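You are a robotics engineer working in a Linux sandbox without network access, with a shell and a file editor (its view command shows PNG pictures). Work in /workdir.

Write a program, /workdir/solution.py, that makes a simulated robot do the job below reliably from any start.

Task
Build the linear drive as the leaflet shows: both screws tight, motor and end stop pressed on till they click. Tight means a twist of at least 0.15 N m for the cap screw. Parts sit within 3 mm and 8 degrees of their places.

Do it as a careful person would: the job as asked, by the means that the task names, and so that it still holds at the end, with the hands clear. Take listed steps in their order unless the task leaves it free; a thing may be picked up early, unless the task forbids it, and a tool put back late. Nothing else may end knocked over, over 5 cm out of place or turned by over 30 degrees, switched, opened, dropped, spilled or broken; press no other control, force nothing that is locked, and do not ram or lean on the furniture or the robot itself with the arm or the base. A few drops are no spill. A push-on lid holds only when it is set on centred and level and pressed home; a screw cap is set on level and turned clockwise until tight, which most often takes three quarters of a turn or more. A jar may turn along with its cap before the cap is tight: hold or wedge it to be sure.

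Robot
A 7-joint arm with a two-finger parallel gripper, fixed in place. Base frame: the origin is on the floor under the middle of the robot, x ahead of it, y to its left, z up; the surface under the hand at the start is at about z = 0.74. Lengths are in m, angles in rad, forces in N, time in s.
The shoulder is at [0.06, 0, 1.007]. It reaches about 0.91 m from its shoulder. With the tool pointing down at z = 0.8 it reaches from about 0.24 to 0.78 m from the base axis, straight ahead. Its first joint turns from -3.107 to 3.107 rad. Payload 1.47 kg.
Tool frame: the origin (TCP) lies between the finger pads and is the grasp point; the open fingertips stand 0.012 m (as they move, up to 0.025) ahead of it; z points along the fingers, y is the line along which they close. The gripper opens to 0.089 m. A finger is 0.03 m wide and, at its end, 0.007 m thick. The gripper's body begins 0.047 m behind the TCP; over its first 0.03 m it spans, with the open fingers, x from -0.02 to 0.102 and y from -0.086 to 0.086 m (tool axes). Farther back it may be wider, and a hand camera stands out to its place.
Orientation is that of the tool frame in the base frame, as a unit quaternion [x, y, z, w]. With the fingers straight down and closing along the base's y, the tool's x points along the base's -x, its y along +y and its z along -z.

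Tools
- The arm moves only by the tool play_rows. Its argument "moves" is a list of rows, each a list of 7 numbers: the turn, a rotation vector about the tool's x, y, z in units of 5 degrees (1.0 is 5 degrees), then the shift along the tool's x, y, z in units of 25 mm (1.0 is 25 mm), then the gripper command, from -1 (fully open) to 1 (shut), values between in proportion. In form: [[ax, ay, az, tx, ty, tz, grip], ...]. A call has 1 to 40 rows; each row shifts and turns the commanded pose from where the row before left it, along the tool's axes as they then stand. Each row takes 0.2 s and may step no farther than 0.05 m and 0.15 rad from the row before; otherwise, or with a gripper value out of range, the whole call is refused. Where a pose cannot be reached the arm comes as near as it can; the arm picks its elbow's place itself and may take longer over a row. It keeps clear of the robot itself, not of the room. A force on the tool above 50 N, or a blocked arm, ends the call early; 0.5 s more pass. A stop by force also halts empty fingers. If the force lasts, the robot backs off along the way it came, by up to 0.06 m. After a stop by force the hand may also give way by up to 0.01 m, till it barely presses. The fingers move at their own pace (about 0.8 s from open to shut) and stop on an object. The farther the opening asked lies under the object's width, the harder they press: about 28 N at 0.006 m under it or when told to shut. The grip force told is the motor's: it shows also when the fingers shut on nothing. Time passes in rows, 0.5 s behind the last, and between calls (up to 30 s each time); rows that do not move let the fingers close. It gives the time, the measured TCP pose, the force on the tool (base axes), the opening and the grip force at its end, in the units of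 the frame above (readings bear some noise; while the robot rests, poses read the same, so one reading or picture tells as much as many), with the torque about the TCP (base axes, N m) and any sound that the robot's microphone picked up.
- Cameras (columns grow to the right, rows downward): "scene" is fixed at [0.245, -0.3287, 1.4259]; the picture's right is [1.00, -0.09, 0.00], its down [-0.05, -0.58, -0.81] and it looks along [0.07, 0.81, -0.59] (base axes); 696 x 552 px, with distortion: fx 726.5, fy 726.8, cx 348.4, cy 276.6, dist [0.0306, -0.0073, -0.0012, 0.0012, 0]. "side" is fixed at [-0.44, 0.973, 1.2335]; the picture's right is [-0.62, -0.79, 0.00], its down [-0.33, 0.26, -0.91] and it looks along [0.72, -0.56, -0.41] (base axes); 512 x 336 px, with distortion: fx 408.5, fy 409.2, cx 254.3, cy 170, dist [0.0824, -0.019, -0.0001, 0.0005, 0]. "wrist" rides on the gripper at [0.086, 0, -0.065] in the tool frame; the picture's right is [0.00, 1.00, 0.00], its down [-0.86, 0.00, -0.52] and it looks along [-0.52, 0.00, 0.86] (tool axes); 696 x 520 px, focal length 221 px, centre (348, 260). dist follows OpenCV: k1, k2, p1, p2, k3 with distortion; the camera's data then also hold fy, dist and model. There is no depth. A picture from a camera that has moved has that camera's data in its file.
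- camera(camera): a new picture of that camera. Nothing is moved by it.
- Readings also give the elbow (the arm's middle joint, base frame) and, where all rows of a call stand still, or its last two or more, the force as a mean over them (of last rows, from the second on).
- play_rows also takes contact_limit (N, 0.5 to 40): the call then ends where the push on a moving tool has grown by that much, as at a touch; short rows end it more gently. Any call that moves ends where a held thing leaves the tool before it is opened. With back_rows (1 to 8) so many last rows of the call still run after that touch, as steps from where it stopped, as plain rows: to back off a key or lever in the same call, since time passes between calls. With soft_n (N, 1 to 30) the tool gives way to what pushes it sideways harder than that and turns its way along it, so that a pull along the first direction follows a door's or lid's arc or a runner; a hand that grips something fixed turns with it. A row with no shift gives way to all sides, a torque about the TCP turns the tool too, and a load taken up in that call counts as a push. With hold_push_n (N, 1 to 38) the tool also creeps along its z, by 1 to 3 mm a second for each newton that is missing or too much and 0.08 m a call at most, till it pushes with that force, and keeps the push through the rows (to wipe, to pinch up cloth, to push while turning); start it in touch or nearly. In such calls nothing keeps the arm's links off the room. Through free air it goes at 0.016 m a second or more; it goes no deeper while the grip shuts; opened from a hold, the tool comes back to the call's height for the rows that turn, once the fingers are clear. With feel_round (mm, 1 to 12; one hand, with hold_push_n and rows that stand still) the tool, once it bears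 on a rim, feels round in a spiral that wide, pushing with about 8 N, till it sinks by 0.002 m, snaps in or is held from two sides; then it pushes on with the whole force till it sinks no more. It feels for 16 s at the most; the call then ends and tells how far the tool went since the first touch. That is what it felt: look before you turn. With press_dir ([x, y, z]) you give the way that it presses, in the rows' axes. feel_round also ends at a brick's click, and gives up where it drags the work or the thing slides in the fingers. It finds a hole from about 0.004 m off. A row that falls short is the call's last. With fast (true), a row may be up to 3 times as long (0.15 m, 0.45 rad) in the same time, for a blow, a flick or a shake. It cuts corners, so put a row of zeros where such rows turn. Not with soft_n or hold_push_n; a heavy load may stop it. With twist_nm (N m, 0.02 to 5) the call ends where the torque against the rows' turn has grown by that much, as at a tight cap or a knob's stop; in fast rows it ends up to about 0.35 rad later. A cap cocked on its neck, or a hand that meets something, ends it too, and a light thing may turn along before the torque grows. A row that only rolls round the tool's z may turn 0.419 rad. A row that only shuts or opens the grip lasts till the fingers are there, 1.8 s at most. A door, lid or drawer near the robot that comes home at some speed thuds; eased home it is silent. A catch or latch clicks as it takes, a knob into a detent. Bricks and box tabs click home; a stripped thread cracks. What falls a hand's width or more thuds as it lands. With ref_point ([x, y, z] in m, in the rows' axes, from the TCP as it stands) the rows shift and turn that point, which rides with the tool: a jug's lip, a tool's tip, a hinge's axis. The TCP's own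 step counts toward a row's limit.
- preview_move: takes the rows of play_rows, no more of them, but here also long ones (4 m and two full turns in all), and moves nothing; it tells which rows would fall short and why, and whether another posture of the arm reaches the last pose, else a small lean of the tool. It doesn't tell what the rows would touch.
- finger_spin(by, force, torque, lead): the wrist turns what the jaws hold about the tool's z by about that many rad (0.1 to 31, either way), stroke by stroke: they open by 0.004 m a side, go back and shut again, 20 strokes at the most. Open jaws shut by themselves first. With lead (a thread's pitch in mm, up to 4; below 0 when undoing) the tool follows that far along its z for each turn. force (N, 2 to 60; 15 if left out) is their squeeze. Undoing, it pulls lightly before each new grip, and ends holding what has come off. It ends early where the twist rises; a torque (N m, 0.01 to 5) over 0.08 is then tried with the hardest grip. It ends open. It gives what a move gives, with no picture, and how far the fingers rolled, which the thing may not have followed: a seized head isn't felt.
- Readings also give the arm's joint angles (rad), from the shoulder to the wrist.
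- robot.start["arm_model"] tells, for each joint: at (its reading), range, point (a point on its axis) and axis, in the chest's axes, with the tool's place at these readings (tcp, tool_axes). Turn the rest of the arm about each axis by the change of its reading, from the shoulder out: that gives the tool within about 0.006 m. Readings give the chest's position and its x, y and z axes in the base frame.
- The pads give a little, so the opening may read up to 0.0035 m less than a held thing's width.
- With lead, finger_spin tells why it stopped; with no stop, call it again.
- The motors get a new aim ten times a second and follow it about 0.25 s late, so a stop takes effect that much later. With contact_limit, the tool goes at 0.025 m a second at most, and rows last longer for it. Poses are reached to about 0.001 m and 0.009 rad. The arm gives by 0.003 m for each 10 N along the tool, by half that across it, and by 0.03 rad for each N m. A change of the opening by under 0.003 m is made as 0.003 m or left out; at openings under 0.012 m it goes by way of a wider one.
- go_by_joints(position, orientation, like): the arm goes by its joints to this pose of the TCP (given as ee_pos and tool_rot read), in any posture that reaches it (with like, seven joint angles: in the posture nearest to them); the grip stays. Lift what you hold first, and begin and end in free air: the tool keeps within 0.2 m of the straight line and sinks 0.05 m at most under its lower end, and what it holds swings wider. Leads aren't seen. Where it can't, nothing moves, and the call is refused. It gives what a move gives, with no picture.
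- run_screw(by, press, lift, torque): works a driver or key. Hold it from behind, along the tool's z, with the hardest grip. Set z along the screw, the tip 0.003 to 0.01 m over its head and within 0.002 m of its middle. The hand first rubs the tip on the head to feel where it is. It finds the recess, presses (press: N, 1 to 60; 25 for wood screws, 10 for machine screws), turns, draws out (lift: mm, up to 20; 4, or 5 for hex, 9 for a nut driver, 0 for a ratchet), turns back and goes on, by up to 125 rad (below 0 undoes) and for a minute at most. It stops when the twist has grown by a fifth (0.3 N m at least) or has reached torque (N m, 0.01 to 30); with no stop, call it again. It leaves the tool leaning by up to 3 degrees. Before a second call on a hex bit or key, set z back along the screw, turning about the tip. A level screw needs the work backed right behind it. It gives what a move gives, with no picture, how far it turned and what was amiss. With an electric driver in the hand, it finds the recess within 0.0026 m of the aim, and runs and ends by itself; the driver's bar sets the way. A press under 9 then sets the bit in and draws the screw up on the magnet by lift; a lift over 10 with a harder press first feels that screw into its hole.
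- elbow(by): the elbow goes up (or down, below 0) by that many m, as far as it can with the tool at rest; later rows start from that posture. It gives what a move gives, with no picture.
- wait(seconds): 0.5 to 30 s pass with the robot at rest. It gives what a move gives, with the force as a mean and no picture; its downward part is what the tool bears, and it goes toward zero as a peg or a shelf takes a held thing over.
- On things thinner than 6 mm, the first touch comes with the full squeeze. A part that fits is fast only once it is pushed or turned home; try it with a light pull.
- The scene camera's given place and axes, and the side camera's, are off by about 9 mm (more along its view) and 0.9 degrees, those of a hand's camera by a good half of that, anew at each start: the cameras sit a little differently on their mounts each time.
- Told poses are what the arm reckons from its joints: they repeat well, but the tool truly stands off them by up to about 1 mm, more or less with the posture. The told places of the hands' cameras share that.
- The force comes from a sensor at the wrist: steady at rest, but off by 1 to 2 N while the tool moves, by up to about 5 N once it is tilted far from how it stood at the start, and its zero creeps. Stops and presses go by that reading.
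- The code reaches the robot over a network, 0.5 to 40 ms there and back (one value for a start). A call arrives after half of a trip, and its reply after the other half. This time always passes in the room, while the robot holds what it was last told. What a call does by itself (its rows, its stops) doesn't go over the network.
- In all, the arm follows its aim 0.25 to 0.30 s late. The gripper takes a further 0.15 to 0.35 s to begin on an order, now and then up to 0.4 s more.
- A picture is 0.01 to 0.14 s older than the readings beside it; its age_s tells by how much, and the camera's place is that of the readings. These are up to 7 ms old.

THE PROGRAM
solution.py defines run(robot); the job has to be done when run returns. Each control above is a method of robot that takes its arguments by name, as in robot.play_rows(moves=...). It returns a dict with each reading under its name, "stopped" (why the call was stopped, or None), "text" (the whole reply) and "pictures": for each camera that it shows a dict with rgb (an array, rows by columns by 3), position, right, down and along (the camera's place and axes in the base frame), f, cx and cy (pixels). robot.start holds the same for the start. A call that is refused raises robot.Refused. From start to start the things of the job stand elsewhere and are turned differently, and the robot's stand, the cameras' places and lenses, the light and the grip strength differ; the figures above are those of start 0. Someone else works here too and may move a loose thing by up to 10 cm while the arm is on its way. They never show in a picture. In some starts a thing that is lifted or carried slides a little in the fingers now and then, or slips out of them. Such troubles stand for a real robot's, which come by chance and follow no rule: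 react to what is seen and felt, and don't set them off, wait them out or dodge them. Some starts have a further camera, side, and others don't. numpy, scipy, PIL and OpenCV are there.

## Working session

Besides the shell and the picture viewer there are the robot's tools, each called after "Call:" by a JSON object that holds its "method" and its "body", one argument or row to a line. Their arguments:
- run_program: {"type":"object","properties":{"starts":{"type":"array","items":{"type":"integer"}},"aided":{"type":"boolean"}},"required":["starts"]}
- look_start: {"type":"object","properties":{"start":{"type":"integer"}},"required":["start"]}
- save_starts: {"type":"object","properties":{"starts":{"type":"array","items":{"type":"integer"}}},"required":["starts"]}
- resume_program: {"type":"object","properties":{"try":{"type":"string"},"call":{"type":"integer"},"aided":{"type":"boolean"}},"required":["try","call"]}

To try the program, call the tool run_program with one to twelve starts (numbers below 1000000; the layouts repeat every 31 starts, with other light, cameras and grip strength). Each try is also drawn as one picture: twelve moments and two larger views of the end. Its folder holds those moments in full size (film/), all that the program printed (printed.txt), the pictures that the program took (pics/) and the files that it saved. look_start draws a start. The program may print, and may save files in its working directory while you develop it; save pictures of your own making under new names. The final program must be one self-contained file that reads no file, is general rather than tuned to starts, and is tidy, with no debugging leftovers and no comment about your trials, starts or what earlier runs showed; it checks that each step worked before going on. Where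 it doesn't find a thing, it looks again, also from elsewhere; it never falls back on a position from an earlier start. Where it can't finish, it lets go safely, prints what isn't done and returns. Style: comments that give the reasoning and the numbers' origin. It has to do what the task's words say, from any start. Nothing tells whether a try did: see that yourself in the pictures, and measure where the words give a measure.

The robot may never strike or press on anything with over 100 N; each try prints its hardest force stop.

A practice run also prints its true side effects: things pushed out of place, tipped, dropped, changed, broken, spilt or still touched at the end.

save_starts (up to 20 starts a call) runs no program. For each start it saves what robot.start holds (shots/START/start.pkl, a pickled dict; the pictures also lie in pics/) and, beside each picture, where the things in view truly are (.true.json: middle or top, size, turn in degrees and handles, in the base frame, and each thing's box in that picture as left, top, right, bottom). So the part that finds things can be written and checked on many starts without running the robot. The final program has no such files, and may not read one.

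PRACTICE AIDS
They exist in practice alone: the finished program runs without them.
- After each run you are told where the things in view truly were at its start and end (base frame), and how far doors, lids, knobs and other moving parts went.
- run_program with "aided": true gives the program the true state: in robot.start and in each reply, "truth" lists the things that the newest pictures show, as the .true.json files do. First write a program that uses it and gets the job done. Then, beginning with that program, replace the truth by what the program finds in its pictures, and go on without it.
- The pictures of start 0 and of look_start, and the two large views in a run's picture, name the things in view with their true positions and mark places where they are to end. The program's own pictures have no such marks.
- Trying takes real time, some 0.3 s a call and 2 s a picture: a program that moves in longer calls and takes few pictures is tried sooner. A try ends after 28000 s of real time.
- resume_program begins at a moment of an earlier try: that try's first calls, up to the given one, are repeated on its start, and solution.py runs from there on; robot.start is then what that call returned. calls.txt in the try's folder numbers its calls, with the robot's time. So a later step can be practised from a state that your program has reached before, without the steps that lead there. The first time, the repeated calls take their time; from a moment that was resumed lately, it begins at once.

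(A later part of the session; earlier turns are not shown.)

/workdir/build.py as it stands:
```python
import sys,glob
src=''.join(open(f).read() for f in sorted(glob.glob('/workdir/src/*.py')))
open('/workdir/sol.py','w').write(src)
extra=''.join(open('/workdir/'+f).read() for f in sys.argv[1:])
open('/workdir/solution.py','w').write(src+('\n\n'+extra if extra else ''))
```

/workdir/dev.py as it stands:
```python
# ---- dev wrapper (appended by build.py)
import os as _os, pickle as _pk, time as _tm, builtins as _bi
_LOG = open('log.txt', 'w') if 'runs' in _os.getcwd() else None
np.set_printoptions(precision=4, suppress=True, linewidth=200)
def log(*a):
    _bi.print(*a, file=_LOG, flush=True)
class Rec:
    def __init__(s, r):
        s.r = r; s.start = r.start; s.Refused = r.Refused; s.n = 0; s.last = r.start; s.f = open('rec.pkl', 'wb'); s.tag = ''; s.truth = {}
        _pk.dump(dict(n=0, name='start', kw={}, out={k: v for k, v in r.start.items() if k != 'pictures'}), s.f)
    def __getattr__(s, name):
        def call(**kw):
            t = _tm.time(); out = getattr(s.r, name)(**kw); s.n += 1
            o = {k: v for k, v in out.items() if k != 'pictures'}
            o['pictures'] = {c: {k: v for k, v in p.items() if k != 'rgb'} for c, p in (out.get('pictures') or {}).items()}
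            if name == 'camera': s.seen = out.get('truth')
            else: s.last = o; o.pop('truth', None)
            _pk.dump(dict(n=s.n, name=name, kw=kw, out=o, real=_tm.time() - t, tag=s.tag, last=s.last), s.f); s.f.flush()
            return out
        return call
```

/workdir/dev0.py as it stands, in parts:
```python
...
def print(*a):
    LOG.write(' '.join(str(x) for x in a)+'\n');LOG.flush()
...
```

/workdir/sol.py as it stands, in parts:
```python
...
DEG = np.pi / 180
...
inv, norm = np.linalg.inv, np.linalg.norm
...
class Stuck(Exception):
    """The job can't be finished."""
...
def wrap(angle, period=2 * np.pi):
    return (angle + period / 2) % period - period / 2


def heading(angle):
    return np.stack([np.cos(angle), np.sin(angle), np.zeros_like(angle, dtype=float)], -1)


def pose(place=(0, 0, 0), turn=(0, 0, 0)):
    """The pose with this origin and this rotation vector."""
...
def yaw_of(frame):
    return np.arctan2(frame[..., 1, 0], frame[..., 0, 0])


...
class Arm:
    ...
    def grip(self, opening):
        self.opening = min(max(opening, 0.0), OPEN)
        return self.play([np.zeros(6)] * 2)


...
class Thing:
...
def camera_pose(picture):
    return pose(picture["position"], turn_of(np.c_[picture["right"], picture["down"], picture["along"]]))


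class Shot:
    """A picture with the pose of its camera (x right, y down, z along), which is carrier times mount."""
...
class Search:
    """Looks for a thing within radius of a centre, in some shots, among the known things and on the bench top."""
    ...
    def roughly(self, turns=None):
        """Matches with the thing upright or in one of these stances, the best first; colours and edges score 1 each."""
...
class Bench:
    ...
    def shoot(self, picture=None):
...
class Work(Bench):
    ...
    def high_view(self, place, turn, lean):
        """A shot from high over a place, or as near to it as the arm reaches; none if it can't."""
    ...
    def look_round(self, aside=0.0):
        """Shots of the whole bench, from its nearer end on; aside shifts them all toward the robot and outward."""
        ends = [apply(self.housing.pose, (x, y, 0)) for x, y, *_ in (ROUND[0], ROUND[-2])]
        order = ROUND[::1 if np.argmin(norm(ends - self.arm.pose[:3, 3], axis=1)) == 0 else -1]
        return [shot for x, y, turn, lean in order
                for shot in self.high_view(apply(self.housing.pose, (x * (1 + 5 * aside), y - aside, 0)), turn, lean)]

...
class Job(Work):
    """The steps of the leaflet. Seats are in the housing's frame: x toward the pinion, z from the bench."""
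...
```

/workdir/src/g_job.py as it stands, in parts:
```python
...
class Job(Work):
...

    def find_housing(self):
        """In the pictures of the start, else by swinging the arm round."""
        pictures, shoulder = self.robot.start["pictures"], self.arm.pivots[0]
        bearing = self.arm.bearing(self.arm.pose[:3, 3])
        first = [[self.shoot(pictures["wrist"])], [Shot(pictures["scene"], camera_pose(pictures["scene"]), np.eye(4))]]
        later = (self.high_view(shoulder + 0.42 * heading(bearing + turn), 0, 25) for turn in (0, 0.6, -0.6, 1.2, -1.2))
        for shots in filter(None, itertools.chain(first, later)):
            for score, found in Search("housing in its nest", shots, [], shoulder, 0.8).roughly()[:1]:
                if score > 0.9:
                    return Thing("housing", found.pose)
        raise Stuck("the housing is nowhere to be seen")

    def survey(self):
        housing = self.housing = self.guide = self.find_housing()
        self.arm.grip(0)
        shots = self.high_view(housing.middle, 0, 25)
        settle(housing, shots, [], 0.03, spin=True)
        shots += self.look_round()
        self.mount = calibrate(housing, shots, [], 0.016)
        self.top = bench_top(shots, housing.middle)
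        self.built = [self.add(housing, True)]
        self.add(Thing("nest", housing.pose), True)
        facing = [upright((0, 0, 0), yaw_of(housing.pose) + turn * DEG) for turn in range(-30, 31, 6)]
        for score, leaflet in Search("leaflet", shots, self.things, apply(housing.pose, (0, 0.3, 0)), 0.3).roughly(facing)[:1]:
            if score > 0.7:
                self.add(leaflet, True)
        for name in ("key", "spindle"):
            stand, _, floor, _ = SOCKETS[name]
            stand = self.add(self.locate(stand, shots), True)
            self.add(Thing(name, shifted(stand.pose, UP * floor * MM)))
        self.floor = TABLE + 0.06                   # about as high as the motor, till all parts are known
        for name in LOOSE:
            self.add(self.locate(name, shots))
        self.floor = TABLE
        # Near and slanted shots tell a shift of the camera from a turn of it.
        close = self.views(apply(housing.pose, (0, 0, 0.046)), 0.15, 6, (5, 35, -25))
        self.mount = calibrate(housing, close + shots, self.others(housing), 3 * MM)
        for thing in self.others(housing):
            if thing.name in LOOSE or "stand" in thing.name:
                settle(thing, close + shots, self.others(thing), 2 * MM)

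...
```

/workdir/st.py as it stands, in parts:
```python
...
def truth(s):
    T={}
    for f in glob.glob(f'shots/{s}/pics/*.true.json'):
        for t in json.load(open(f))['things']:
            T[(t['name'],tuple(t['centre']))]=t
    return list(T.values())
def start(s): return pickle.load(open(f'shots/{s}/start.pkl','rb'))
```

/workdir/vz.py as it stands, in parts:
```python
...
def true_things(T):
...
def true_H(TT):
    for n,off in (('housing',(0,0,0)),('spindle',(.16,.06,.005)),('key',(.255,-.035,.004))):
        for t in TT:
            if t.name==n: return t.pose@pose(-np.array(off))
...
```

```bash
cd /workdir; cat runs/025_start0/log.txt; cat runs/025_start3/log.txt
```

```text
84 118s surveyed; mount [-1.4464 -1.047   0.9061] [-0.4832  0.1342 -0.4423]
    hous(0.3 -0.4 -0.1 key(-0.3 -0.9 -0.4 spin(0.1 0.2 0.0 cove(-0.1 -1.3 -0.3 gear(0.7 -0.9 0.5 moto(-1.0 -0.5 0.0 ring(-0.1 -0.4 0.0 carr(0.0 -0.3 -0.3 pini(0.7 -0.3 0.0 end (-0.6 -0.4 0.0 oran(0.5 -0.9 0.0 blac(0.6 -0.5 0.5 half(-0.4 0.2 0.0 half(-0.1 -0.1 0.0 scre(-0.2 0.1 0.5 scre(-0.4 -0.5 0.5
84 118s INSTALL black bearing
  84 118s pick black bearing [0.0016 0.6365 0.7455] w 35 lean 0 cost 1.3
   picked w 0.0347 F 28 err (0.1 0.3 -0.5|0 tilt 0/0) share 0.62
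    101 140s hold err (0.6 0.6 -0.5|0 tilt 0/0) 
    107 149s inserted h 0.1 lean -0 guide (0.6 -0.3 -0.1|0 tilt 0/0)
    inspect True 0.63 seat (-0.6 -0.1 0.5|0 tilt 0/0)
111 154s INSTALL gear
  111 154s pick gear [0.1567 0.5121 0.7515] w 34 lean 0 cost 0.4
   picked w 0.0335 F 28 err (-0.2 0.8 -0.5|-0 tilt 0/0) share 0.84
    129 174s hold err (-0.2 0.5 0.4|-0 tilt 0/0) 
    139 186s inserted h 0.1 lean -0 guide (0.3 -0.1 -0.1|0 tilt 0/0)
    inspect True 0.91 seat (-0.8 0.1 0.5|0 tilt 0/0)
    gear (-0.6 0.1 0.5|-0 tilt 0/0)
151 199s INSTALL pinion
  151 199s pick pinion [0.1827 0.3897 0.752 ] w 20 lean 0 cost 0.3
   picked w 0.0195 F 28 err (-0.1 0.0 0.0|0 tilt 0/0) share 0.85
    167 219s hold err (0.4 0.4 -0.3|-1 tilt 0/0) 
    173 227s inserted h 0.1 lean 0 guide (0.5 -0.6 -0.1|0 tilt 0/0)
    inspect True 0.81 seat (-0.6 -0.3 0.0|-1 tilt 0/0)
    gear (-0.7 0.1 0.5|-0 tilt 0/0)
188 242s INSTALL spindle
  188 242s pick spindle [0.4951 0.4102 0.835 ] w 16 lean 0 cost 0.0
   picked w 0.0155 F 28 err (-1.4 0.4 -0.0|0 tilt 0/0) share 0.65
    207 265s hold err (-1.0 -0.3 -0.1|0 tilt 0/0) 
    217 279s inserted h -0.4 lean 0 guide (0.3 -0.7 -0.1|0 tilt 0/0)
    inspect True 0.53 seat (0.3 -1.4 0.0|0 tilt 0/1)
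    spindle (0.7 0.2 -0.0|0 tilt 1/1)
229 293s INSTALL cover
  229 293s pick cover [0.1299 0.6957 0.7477] w 45 lean 0 cost 0.6
   picked w 0.0443 F 28 err (-0.7 -1.2 -0.3|0 tilt 0/0) share 0.70
    250 329s hold err (0.2 -1.2 -0.3|0 tilt 0/0) 
    257 343s inserted h 0.7 lean -0 guide (0.4 -0.6 -0.1|-0 tilt 0/0)
    inspect True 0.82 seat (0.2 0.4 -0.6|0 tilt 0/0)
261 352s INSTALL screw
  261 352s pick screw [0.5088 0.4881 0.7505] w 13 lean 0 cost 0.1
   picked w 0.0127 F 28 err (0.3 -0.4 -0.5|0 tilt 0/1) share 0.74
    280 374s hold err (0.1 0.1 -0.1|0 tilt 0/1) 
    286 381s inserted h 0.7 lean 0 guide (0.5 -0.2 -0.6|-0 tilt 0/0)
    inspect True 0.90 seat (-0.1 0.3 -0.5|0 tilt 0/0)
290 386s INSTALL screw
  290 386s pick screw [0.3836 0.6125 0.7505] w 13 lean -15 cost 0.3
   picked w 0.0133 F 28 err (-0.7 -0.1 -0.5|0 tilt 0/0) share 0.75
    310 410s hold err (-0.7 -0.0 -0.3|0 tilt 0/0) 
    317 419s inserted h 0.4 lean -15 guide (0.4 0.1 -0.6|-0 tilt 0/0)
    inspect True 0.85 seat (-0.2 0.2 -0.5|0 tilt 0/0)
321 423s INSTALL key
  321 423s pick key [0.4947 0.2751 0.7976] w 18 lean 0 cost 0.0
   picked w 0.0180 F 28 err (0.4 -1.1 -0.4|-0 tilt 0/0) share 0.53
    339 445s hold err (0.4 -0.8 0.2|-1 tilt 0/0) 
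    346 457s inserted h 0.2 lean 0 guide (0.2 0.2 -0.6|1 tilt 0/0)
    inspect True 0.72 seat (-0.6 -1.4 -0.4|0 tilt 0/0)
    spindle (-0.3 0.3 -0.0|0 tilt 1/1)
359 473s INSTALL orange bearing
  359 473s pick orange bearing [0.0775 0.5681 0.746 ] w 42 lean -38 cost 0.3
   picked w 0.0418 F 28 err (0.9 -0.5 0.0|0 tilt 0/0) share 0.58
    379 501s hold err (0.3 -0.8 0.3|0 tilt 0/0) 
    387 515s inserted h 4.9 lean -38 guide (0.4 0.2 -0.6|0 tilt 0/0)
    inspect True 0.71 seat (0.2 -0.2 0.0|0 tilt 0/0)
391 524s INSTALL ring
  391 524s pick ring [0.2739 0.2506 0.745 ] w 46 lean -38 cost 0.1
   picked w 0.0456 F 28 err (1.6 -1.7 -0.0|0 tilt 0/0) share 0.56
    408 544s hold err (1.2 -2.3 -0.0|0 tilt 0/0) 
    418 560s inserted h -0.2 lean -38 guide (0.6 0.1 -0.6|0 tilt 0/0)
    inspect True 0.67 seat (-0.7 -1.4 0.0|0 tilt 0/0)
422 568s INSTALL half nut
  422 568s pick half nut [0.0969 0.3969 0.753 ] w 30 lean -38 cost 0.8
   picked w 0.0301 F 28 err (0.9 -1.1 0.0|2 tilt 0/0) share 0.85
    445 599s hold err (-0.7 -1.1 0.3|1 tilt 0/0) 
    453 612s inserted h -0.1 lean -38 guide (0.5 0.2 -0.6|1 tilt 0/0)
    inspect True 0.79 seat (-2.7 -1.7 0.0|2 tilt 0/0)
457 620s INSTALL half nut
  457 620s pick half nut [0.2686 0.4092 0.753 ] w 30 lean -38 cost 0.3
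   picked w 0.0295 F 28 err (-1.2 0.6 0.0|-8 tilt 0/0) share 0.85
    475 640s hold err (-0.7 0.2 0.2|-8 tilt 0/0) 
    485 655s inserted h 0.2 lean -38 guide (0.8 0.3 -0.6|0 tilt 0/0)
    inspect True 0.77 seat (-1.3 -0.3 0.0|-7 tilt 0/0)
    squeeze True
    inspect True 0.78 seat (-0.5 0.6 0.0|0 tilt 0/0)
    inspect True 0.84 seat (-1.1 0.2 0.0|0 tilt 0/0)
501 690s INSTALL carriage
  501 690s pick carriage [0.576  0.4337 0.7567] w 40 lean -38 cost 0.2
   picked w 0.0400 F 27 err (0.4 -0.6 -0.3|2 tilt 0/0) share 0.57
    522 721s hold err (0.3 0.2 -0.1|3 tilt 0/0) 
    527 732s inserted h 0.2 lean -38 guide (0.4 0.1 -0.6|1 tilt 0/0)
    inspect True 0.76 seat (0.3 0.2 -0.3|3 tilt 0/0)
531 740s INSTALL motor
  531 740s pick motor [0.447  0.4985 0.778 ] w 37 lean 0 cost 0.2
   picked w 0.0372 F 28 err (-0.8 -0.2 -0.0|0 tilt 0/0) share 0.73
    550 762s hold err (-0.5 0.2 0.0|0 tilt 0/0) 
    560 774s inserted h 1.3 lean -0 guide (0.1 0.1 -0.6|0 tilt 0/0)
    inspect True 0.63 seat (-0.8 0.2 0.0|0 tilt 0/0)
    click ['snap']
566 785s INSTALL end stop
  566 785s pick end stop [0.6404 0.3996 0.749 ] w 26 lean 15 cost 0.2
   picked w 0.0257 F 28 err (-0.1 0.7 -0.0|0 tilt 0/0) share 0.75
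    582 805s hold err (-1.2 0.1 -0.4|0 tilt 0/0) 
    590 813s inserted h 8.1 lean 15 guide (-0.8 -0.4 -0.6|-0 tilt 0/0)
    inspect True 0.87 seat (-0.4 -1.2 -1.0|0 tilt 0/1)
    click ['snap']
END 596 823.7 cpu 112 MB 300
   rough housing in its nest [(1.09, [0.642, 0.514, 0.767]), (0.54, [0.436, 0.389, 0.767]), (0.4, [0.405, 0.391, 0.767])]
   !! 45 52s survey Trouble('too few pictures show the housing')
END 46 53.2 cpu 7 MB 218
```

```bash
cd /workdir; ls runs/025_start3 runs/025_start3/pics | head -30; cat vz.py; cat rec.py; cat mont.py
```

```text
runs/025_start3:
calls.txt
film
film.png
log.txt
pics
printed.txt
rec.pkl
solution.py

runs/025_start3/pics:
000_scene.json
000_scene.png
000_side.json
000_side.png
000_wrist.json
000_wrist.png
009_wrist.json
009_wrist.png
016_wrist.json
016_wrist.png
023_wrist.json
023_wrist.png
030_wrist.json
030_wrist.png
036_wrist.json
036_wrist.png
042_wrist.json
042_wrist.png
048_wrist.json
import numpy as np,cv2,pickle,rec,mont,st
from sol import *
np.set_printoptions(precision=3,suppress=True,linewidth=200)
MOUNT = pose((0.086, 0, -0.065), turn_of(np.array([[0, -0.8557, -0.5174], [1, 0, 0], [0, -0.5174, 0.8557]])))
NAMES={'small black ball bearing':'black bearing','white gear wheel':'gear','brass pinion':'pinion','short threaded spindle':'spindle','blue housing cover':'cover','large orange ball bearing':'orange bearing','red buffer ring':'ring','bronze half nut':'half nut','green nut carriage':'carriage','cap screw':'screw','yellow end stop':'end stop','black motor':'motor','gear housing':'housing','tee handled hex key':'key'}
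def true_things(T):
    out=[]
    for t in T:
        n=NAMES.get(t['name'])
        if not n: continue
        p=upright([*t['centre'][:2],t['foot_top_z'][0]],np.radians(t['yaw']))
        if n=='housing': p=p@pose([0,0,-.005])
        if n=='half nut': p=p@pose([-.0075,0,0])
        out.append(Thing(n,p));out[-1].t=t
    return out
def mkshot(p,rd,mount=MOUNT):
    R=np.c_[p['right'],p['down'],p['along']]@MOUNT[:3,:3].T
    c=pose(rd['ee_pos'],turn_of(R))
    return Shot(p,c,mount,[Thing('hand',c,hand_shape(round(rd['gripper_width']*1000)))])
def survey(s,mount=MOUNT,tag=None,run='021'): return [mkshot(rec.pic(l),l['last'],mount) for l in rec.shots(f'{run}_start{s}',tag)]
def oldmount(s):
    c=np.load(f'cal{s}.npy');return pose([.0862,0,-.0644],turn_of(MOUNT))@pose(c[:3],c[3:])
def geoshots(mount): 
    out=[]
    for l in pickle.load(open('geo.pkl','rb')): s=mkshot(l['pic'],l['rd'],mount);s.tag=l['tag'];out.append(s)
    return out
def overlay(shot,things,others=(),focus=None,size=400,half=None,dots=True):
    f=focus or things[0]
    c=shot.project(f.middle);h=half or np.abs(shot.project(apply(f.pose,np.vstack(f.shape.hulls)))-c).max()*1.2+3
    k=size/(2*h);A=np.array([[k,0,size/2-k*c[0]],[0,k,size/2-k*c[1]]])
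    im=cv2.warpAffine(np.uint8(np.clip(255*(shot.image[...,::-1]/255)**.7,0,255)),A,(size,size),flags=cv2.INTER_CUBIC)
    if dots:
      for t in things:
        e=Edges(shot,t,[o for o in list(others)+list(things) if o is not t])
        for u in e.lay(t.pose)[0]@A[:,:2].T+A[:,2]: cv2.circle(im,(round(u[0]*4),round(u[1]*4)),4,(255,0,255),-1,cv2.LINE_AA,2)
    return im
def best(shots,t,n,others=()):
    sc=[]
    for s in shots:
        e=Edges(s,t,others);p=s.project(t.middle)
        sc.append(len(e.points)/max(norm(s.camera[:3,3]-t.middle),.12)**1.5*(((p>25)&(p<s.bounds-25)).all()))
    return [shots[i] for i in np.argsort(sc)[::-1][:n]]
def fixed(p):
    return Shot(p,pose(p['position'],turn_of(np.c_[p['right'],p['down'],p['along']])),np.eye(4))
def true_H(TT):
    for n,off in (('housing',(0,0,0)),('spindle',(.16,.06,.005)),('key',(.255,-.035,.004))):
        for t in TT:
            if t.name==n: return t.pose@pose(-np.array(off))
pal=np.array([(120,160,120),(70,100,70),(255,255,255),(130,130,130),(0,0,0),(30,50,30),(255,0,0),(255,150,100),(0,255,0),(0,0,255),(0,128,255),(0,255,255),(0,110,160),(0,70,100),(255,0,255),(200,150,200)],np.uint8)
import json,glob
def run_start(d):
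    L=rec.load(d);s=dict(L[0]['out']);s['pictures']={}
    for f in glob.glob(f'/workdir/runs/{d}/pics/000_*.json'):
        p=json.load(open(f));p['rgb']=cv2.imread(f[:-4]+'png')[...,::-1].copy();s['pictures'][f.split('_')[-1][:-5]]=p
    return s,L
def run_shots(d,a=0,b=10**6,mount=None):
    """shots of a run between calls a and b, with truth"""
    s,L=run_start(d);T=pose(s['ee_pos'],Rotation.from_quat(s['tool_rot']).as_rotvec());told=inv(T)@camera_pose(s['pictures']['wrist']);out=[]
    if mount is None:
        mount=told
        for l in open(f'/workdir/runs/{d}/log.txt'):
            if 'mount [' in l:
                v=np.array(l.split('mount')[1].replace('[',' ').replace(']',' ').split(),float);mount=told@pose(v[:3]*MM,v[3:]*DEG)
    for l in L:
        if l['name']=='camera' and a<=l['n']<=b:
            p=rec.pic(l);c=pose(l['last']['ee_pos'],turn_of(camera_pose(p)@inv(told)))
            sh=Shot(p,c,mount,[Thing('hand',c,hand_shape(round(l['last']['gripper_width']*1000)))]);sh.n=l['n'];sh.truth=l['out'].get('truth') or [];out.append(sh)
    return out
def all_truth(shots): return true_things(list({(t['name'],tuple(t['centre'])):t for s in shots for t in s.truth}.values()))
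def labelled(shot,t,size=200,half=45):
    c=shot.project(t.middle);k=size/(2*half);A=np.array([[k,0,size/2-k*c[0]],[0,k,size/2-k*c[1]]])
    return np.vstack([overlay(shot,[t],size=size,half=half,dots=False),cv2.warpAffine(pal[shot.labels],A,(size,size),flags=cv2.INTER_NEAREST)])
def find(name,S,K,c,r,turns=None,top=None):
    f=Search(name,S,K,c,r,top).roughly(turns)
    if not f: return 0,None
    if f[0][1].shape.size<.1: settle(f[0][1],S,K,2*MM,spin=f[0][1].upright)
    return f[0]
def drops(d):
    F=open(f'/workdir/runs/{d}/drops.pkl','rb');out=[]
    try:
        while 1: out.append(pickle.load(F))
    except EOFError: return out
import pickle,cv2,numpy as np,glob,os
np.set_printoptions(precision=4,suppress=True,linewidth=200)
def load(d):
    L=[];f=open(f'/workdir/runs/{d}/rec.pkl','rb')
    try:
        while 1: L.append(pickle.load(f))
    except (EOFError,pickle.UnpicklingError): pass
    files=sorted(glob.glob(f'/workdir/runs/{d}/pics/*.png'),key=lambda f:int(os.path.basename(f).split('_')[0]));files=[f for f in files if int(os.path.basename(f).split('_')[0])>0]
    cams=[l for l in L if l['name']=='camera']
    for l,f in zip(cams[::-1],files[::-1]): l['file']=f
    return L
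def shots(d,tag=None): return [l for l in load(d) if l['name']=='camera' and (tag is None or l['tag'].startswith(tag))]
def pic(l):
    p=dict(next(iter(l['out']['pictures'].values())));p['rgb']=cv2.imread(l['file'])[...,::-1].copy();return p
import sys,cv2,numpy as np
def mont(files,out,cols=2,scale=1.0,rot=False,crop=None):
    ims=[]
    for f in files:
        im=cv2.imread(f) if isinstance(f,str) else f
        if crop: im=im[crop[1]:crop[3],crop[0]:crop[2]]
        if rot: im=im[::-1,::-1].copy()
        im=cv2.resize(im,None,fx=scale,fy=scale,interpolation=cv2.INTER_CUBIC if scale>1 else cv2.INTER_AREA)
        if isinstance(f,str): cv2.putText(im,f.split('/')[-1][:-4],(5,15),0,.5,(0,0,255),1)
        ims.append(im)
    h=max(i.shape[0] for i in ims);w=max(i.shape[1] for i in ims)
    rows=-(-len(ims)//cols);o=np.zeros((rows*h,cols*w,3),np.uint8)
    for k,i in enumerate(ims): o[k//cols*h:k//cols*h+i.shape[0],k%cols*w:k%cols*w+i.shape[1]]=i
    cv2.imwrite(out,o)
if __name__=='__main__':
    mont(sys.argv[3:],'v/m.png',int(sys.argv[1]),float(sys.argv[2]))
```

```bash
cd /workdir; python mont.py 2 0.8 runs/025_start3/pics/000_wrist.png runs/025_start3/pics/000_scene.png; ls shots | head -70 | tr '\n' ' '; cat st.py
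```

```text
0 1 10 11 12 13 14 15 16 17 18 19 2 20 21 22 23 24 25 26 27 28 29 3 30 4 5 6 7 8 9 import cv2,numpy as np,json,pickle,glob
def truth(s):
    T={}
    for f in glob.glob(f'shots/{s}/pics/*.true.json'):
        for t in json.load(open(f))['things']:
            T[(t['name'],tuple(t['centre']))]=t
    return list(T.values())
def start(s): return pickle.load(open(f'shots/{s}/start.pkl','rb'))
```

View /workdir/v/m.png

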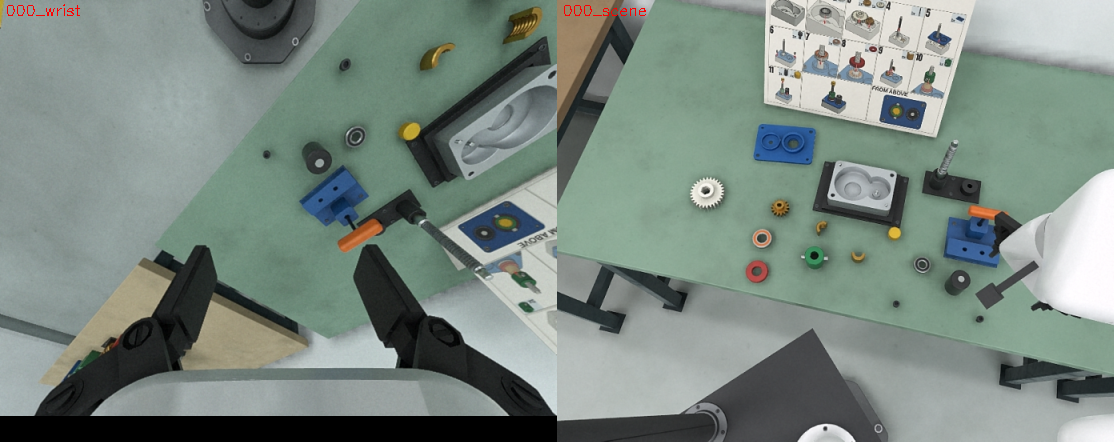

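```bash
cd /workdir; cat > t14.py <<'E'
import sys,time
from vz import *
class R: pass
for s in range(int(sys.argv[1]),31,2):
    r=R();r.start=st.start(s);j=Job(r);P=r.start['pictures'];H=true_H(true_things(st.truth(s)));o=''
    for nm,shots in (('w',[j.shoot(P['wrist'])]),('s',[Shot(P['scene'],camera_pose(P['scene']),np.eye(4))])):
        t=time.time();f=Search('housing in its nest',shots,[],j.arm.pivots[0],.8).roughly()
        o+=' | '+nm+' '+' '.join('%.2f(%.0f,%.0f)'%(a,norm((t.pose-H)[:2,3])*1e3,wrap(yaw_of(t.pose)-yaw_of(H))/DEG) for a,t in f[:2])
    print(s,o,flush=True)
E
export OMP_NUM_THREADS=1; python t14.py 0 > a.txt & python t14.py 1 > b.txt; wait; sort -n a.txt b.txt
```

```text
0  | w 1.25(1,-1) 0.50(44,-91) | s 1.01(270,117) 0.53(17,7)
1  | w 0.61(53,-90) 0.61(10,9) | s 1.08(17,1)
2  | w 1.06(8,0) 0.46(60,135) | s 1.22(17,-0)
3  | w 1.09(254,-82) 0.54(33,90) | s 1.02(6,-1) 0.51(58,-90)
4  | w 1.18(5,0) | s 0.34(343,52) 0.28(267,87)
5  | w 1.12(6,-0) 0.53(225,-90) | s 1.28(6,-0)
6  | w 1.00(9,-0) 0.57(55,90) | s 1.26(9,0)
7  | w 1.10(8,-0) 0.52(43,90) | s 1.09(3,-0) 0.45(53,90)
8  | w 1.19(4,0) 0.51(40,-90) | s 1.31(8,-1)
9  | w 1.25(6,-0) 0.55(48,-2) | s 1.33(17,0) 0.48(202,10)
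10  | w 1.17(7,-1) 0.52(48,-91) | s 1.05(14,-0)
11  | w 1.01(4,0) 0.53(51,-89) | s 0.34(167,-59) 0.34(232,-35)
12  | w 1.08(5,1) 0.48(52,91) | s 1.02(5,-1) 0.48(36,89)
13  | w 1.25(9,0) | s 1.07(10,0)
14  | w 1.10(5,1) 0.43(39,-39) | s 1.20(16,0) 0.51(55,-90)
15  | w 1.16(5,-0) 0.69(245,-37) | s 1.30(13,1)
16  | w 1.09(12,-0) 0.61(41,89) | s 1.27(17,1)
17  | w 0.47(67,-44) 0.39(37,144) | s 1.31(14,1)
18  | w 1.32(4,-0) 0.49(47,78) | s 1.26(20,-1)
19  | w 1.39(4,1) | s 0.93(15,0) 0.45(50,165)
20  | w 0.98(4,0) 0.48(33,-144) | s 1.27(25,-0) 0.51(209,171)
21  | w 1.33(4,-0) 0.57(48,-90) | s 0.49(292,-93) 0.34(246,-11)
22  | w 1.07(6,-0) 0.64(289,-99) | s 1.18(9,-0)
23  | w 1.12(6,-0) 0.50(255,0) | s 1.20(8,1)
24  | w 0.56(14,12) 0.53(53,90) | s 1.21(19,-1)
25  | w 0.98(5,0) 0.61(55,-90) | s 1.19(6,-1)
26  | w 1.18(4,-0) 0.49(216,104) | s 1.31(2,0)
27  | w 1.14(6,-0) 0.56(35,-180) | s 1.20(18,-0)
28  | w 0.86(286,-63) 0.69(7,159) | s 0.93(12,1)
29  | w 1.34(4,-0) | s 1.03(10,-1)
30  | w 1.25(7,-0) 0.51(228,-89) | s 1.27(11,0)
```

```bash
cd /workdir; python - <<'E'
p='src/g_job.py';s=open(p).read()
a=s.index('    def find_housing');b=s.index('        shots += self.look_round()')
s=s[:a]+'''    def find_housing(self):
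        """The housing and a shot from over it. The leaflet can look much like it, so two shots have to agree."""
        pictures, shoulder = self.robot.start["pictures"], self.arm.pivots[0]
        bearing = self.arm.bearing(self.arm.pose[:3, 3])
        sweep = (shoulder + 0.42 * heading(bearing + turn) for turn in itertools.cycle((0, 0.6, -0.6, 1.2, -1.2)))

        def matches(shots):
            return Search("housing in its nest", shots, [], shoulder, 0.8).roughly() if shots else []

        first = (matches([self.shoot(pictures["wrist"])])
                 + matches([Shot(pictures["scene"], camera_pose(pictures["scene"]), np.eye(4))]))
        place = max((guess.middle for _, guess in first), default=None,
                    key=lambda place: sum(score ** 2 for score, other in first if norm(other.middle - place) < 0.04))
        for _ in range(10):
            place = next(sweep) if place is None else place
            shots = self.high_view(place, 0, 25)
            found = next((guess for score, guess in matches(shots) if score > 0.9), None)
            if found and norm(found.middle - place) < 0.07:
                return Thing("housing", found.pose), shots
            place = found and found.middle
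        raise Stuck("the housing is nowhere to be seen")

    def survey(self):
        self.arm.grip(0)
        housing, shots = self.find_housing()
        self.housing = self.guide = housing
'''+s[b:]
open(p,'w').write(s)
E
python build.py dev.py x2.py; cat > lg.py <<'E'
# condensed logs: python lg.py RUN
import sys,glob,re
for d in sorted(glob.glob(f'/workdir/runs/{sys.argv[1]}_start*'),key=lambda d:int(d.split('start')[1])):
    print('==',d.split('/')[-1]);cur='';sc=[]
    for l in open(d+'/log.txt'):
        l=l.rstrip()
        if 'INSTALL' in l: cur=l;t0=int(l.split()[0]);continue
        if 'screw:' in l: sc.append(('T' if 'twist' in l else 'n' if 'recess' in l else '-' if 'None' in l else l.split('screw:')[1].split('turned')[0])+l.split('turned')[1].split()[0]);continue
        if ' tight ' in l: print('   ',' '.join(sc),l.strip());sc=[];continue
        show=any(k in l for k in('!!','LOOK','found','SHIFT','CLEAR','ASIDE','STRAYED','SLID','False','END','Trace','Error','File','closely','DROP','rough','MOVE'))
        m=re.search(r'err \((\S+) (\S+) (\S+)\|(\S+)',l)
        if m and 'hold' in l and (max(abs(float(x)) for x in m.groups()[:3])>2 or abs(float(m.group(4)))>6): show=True
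        if ' pick ' in l and float(l.split('cost')[1])>2.5: show=True
        if 'click' in l and 'snap' not in l: show=True
        if ' pick ' in l: tp=int(l.split()[0])
        if 'inserted' in l and 'key' not in cur and int(l.split()[0])-tp>42: show=True;l+=' calls %d'%(int(l.split()[0])-tp)
        if show:
            if cur and not cur.startswith('~'): print(cur);cur='~'+cur
            print(l[:170])
E
```

```text
(no output)
```

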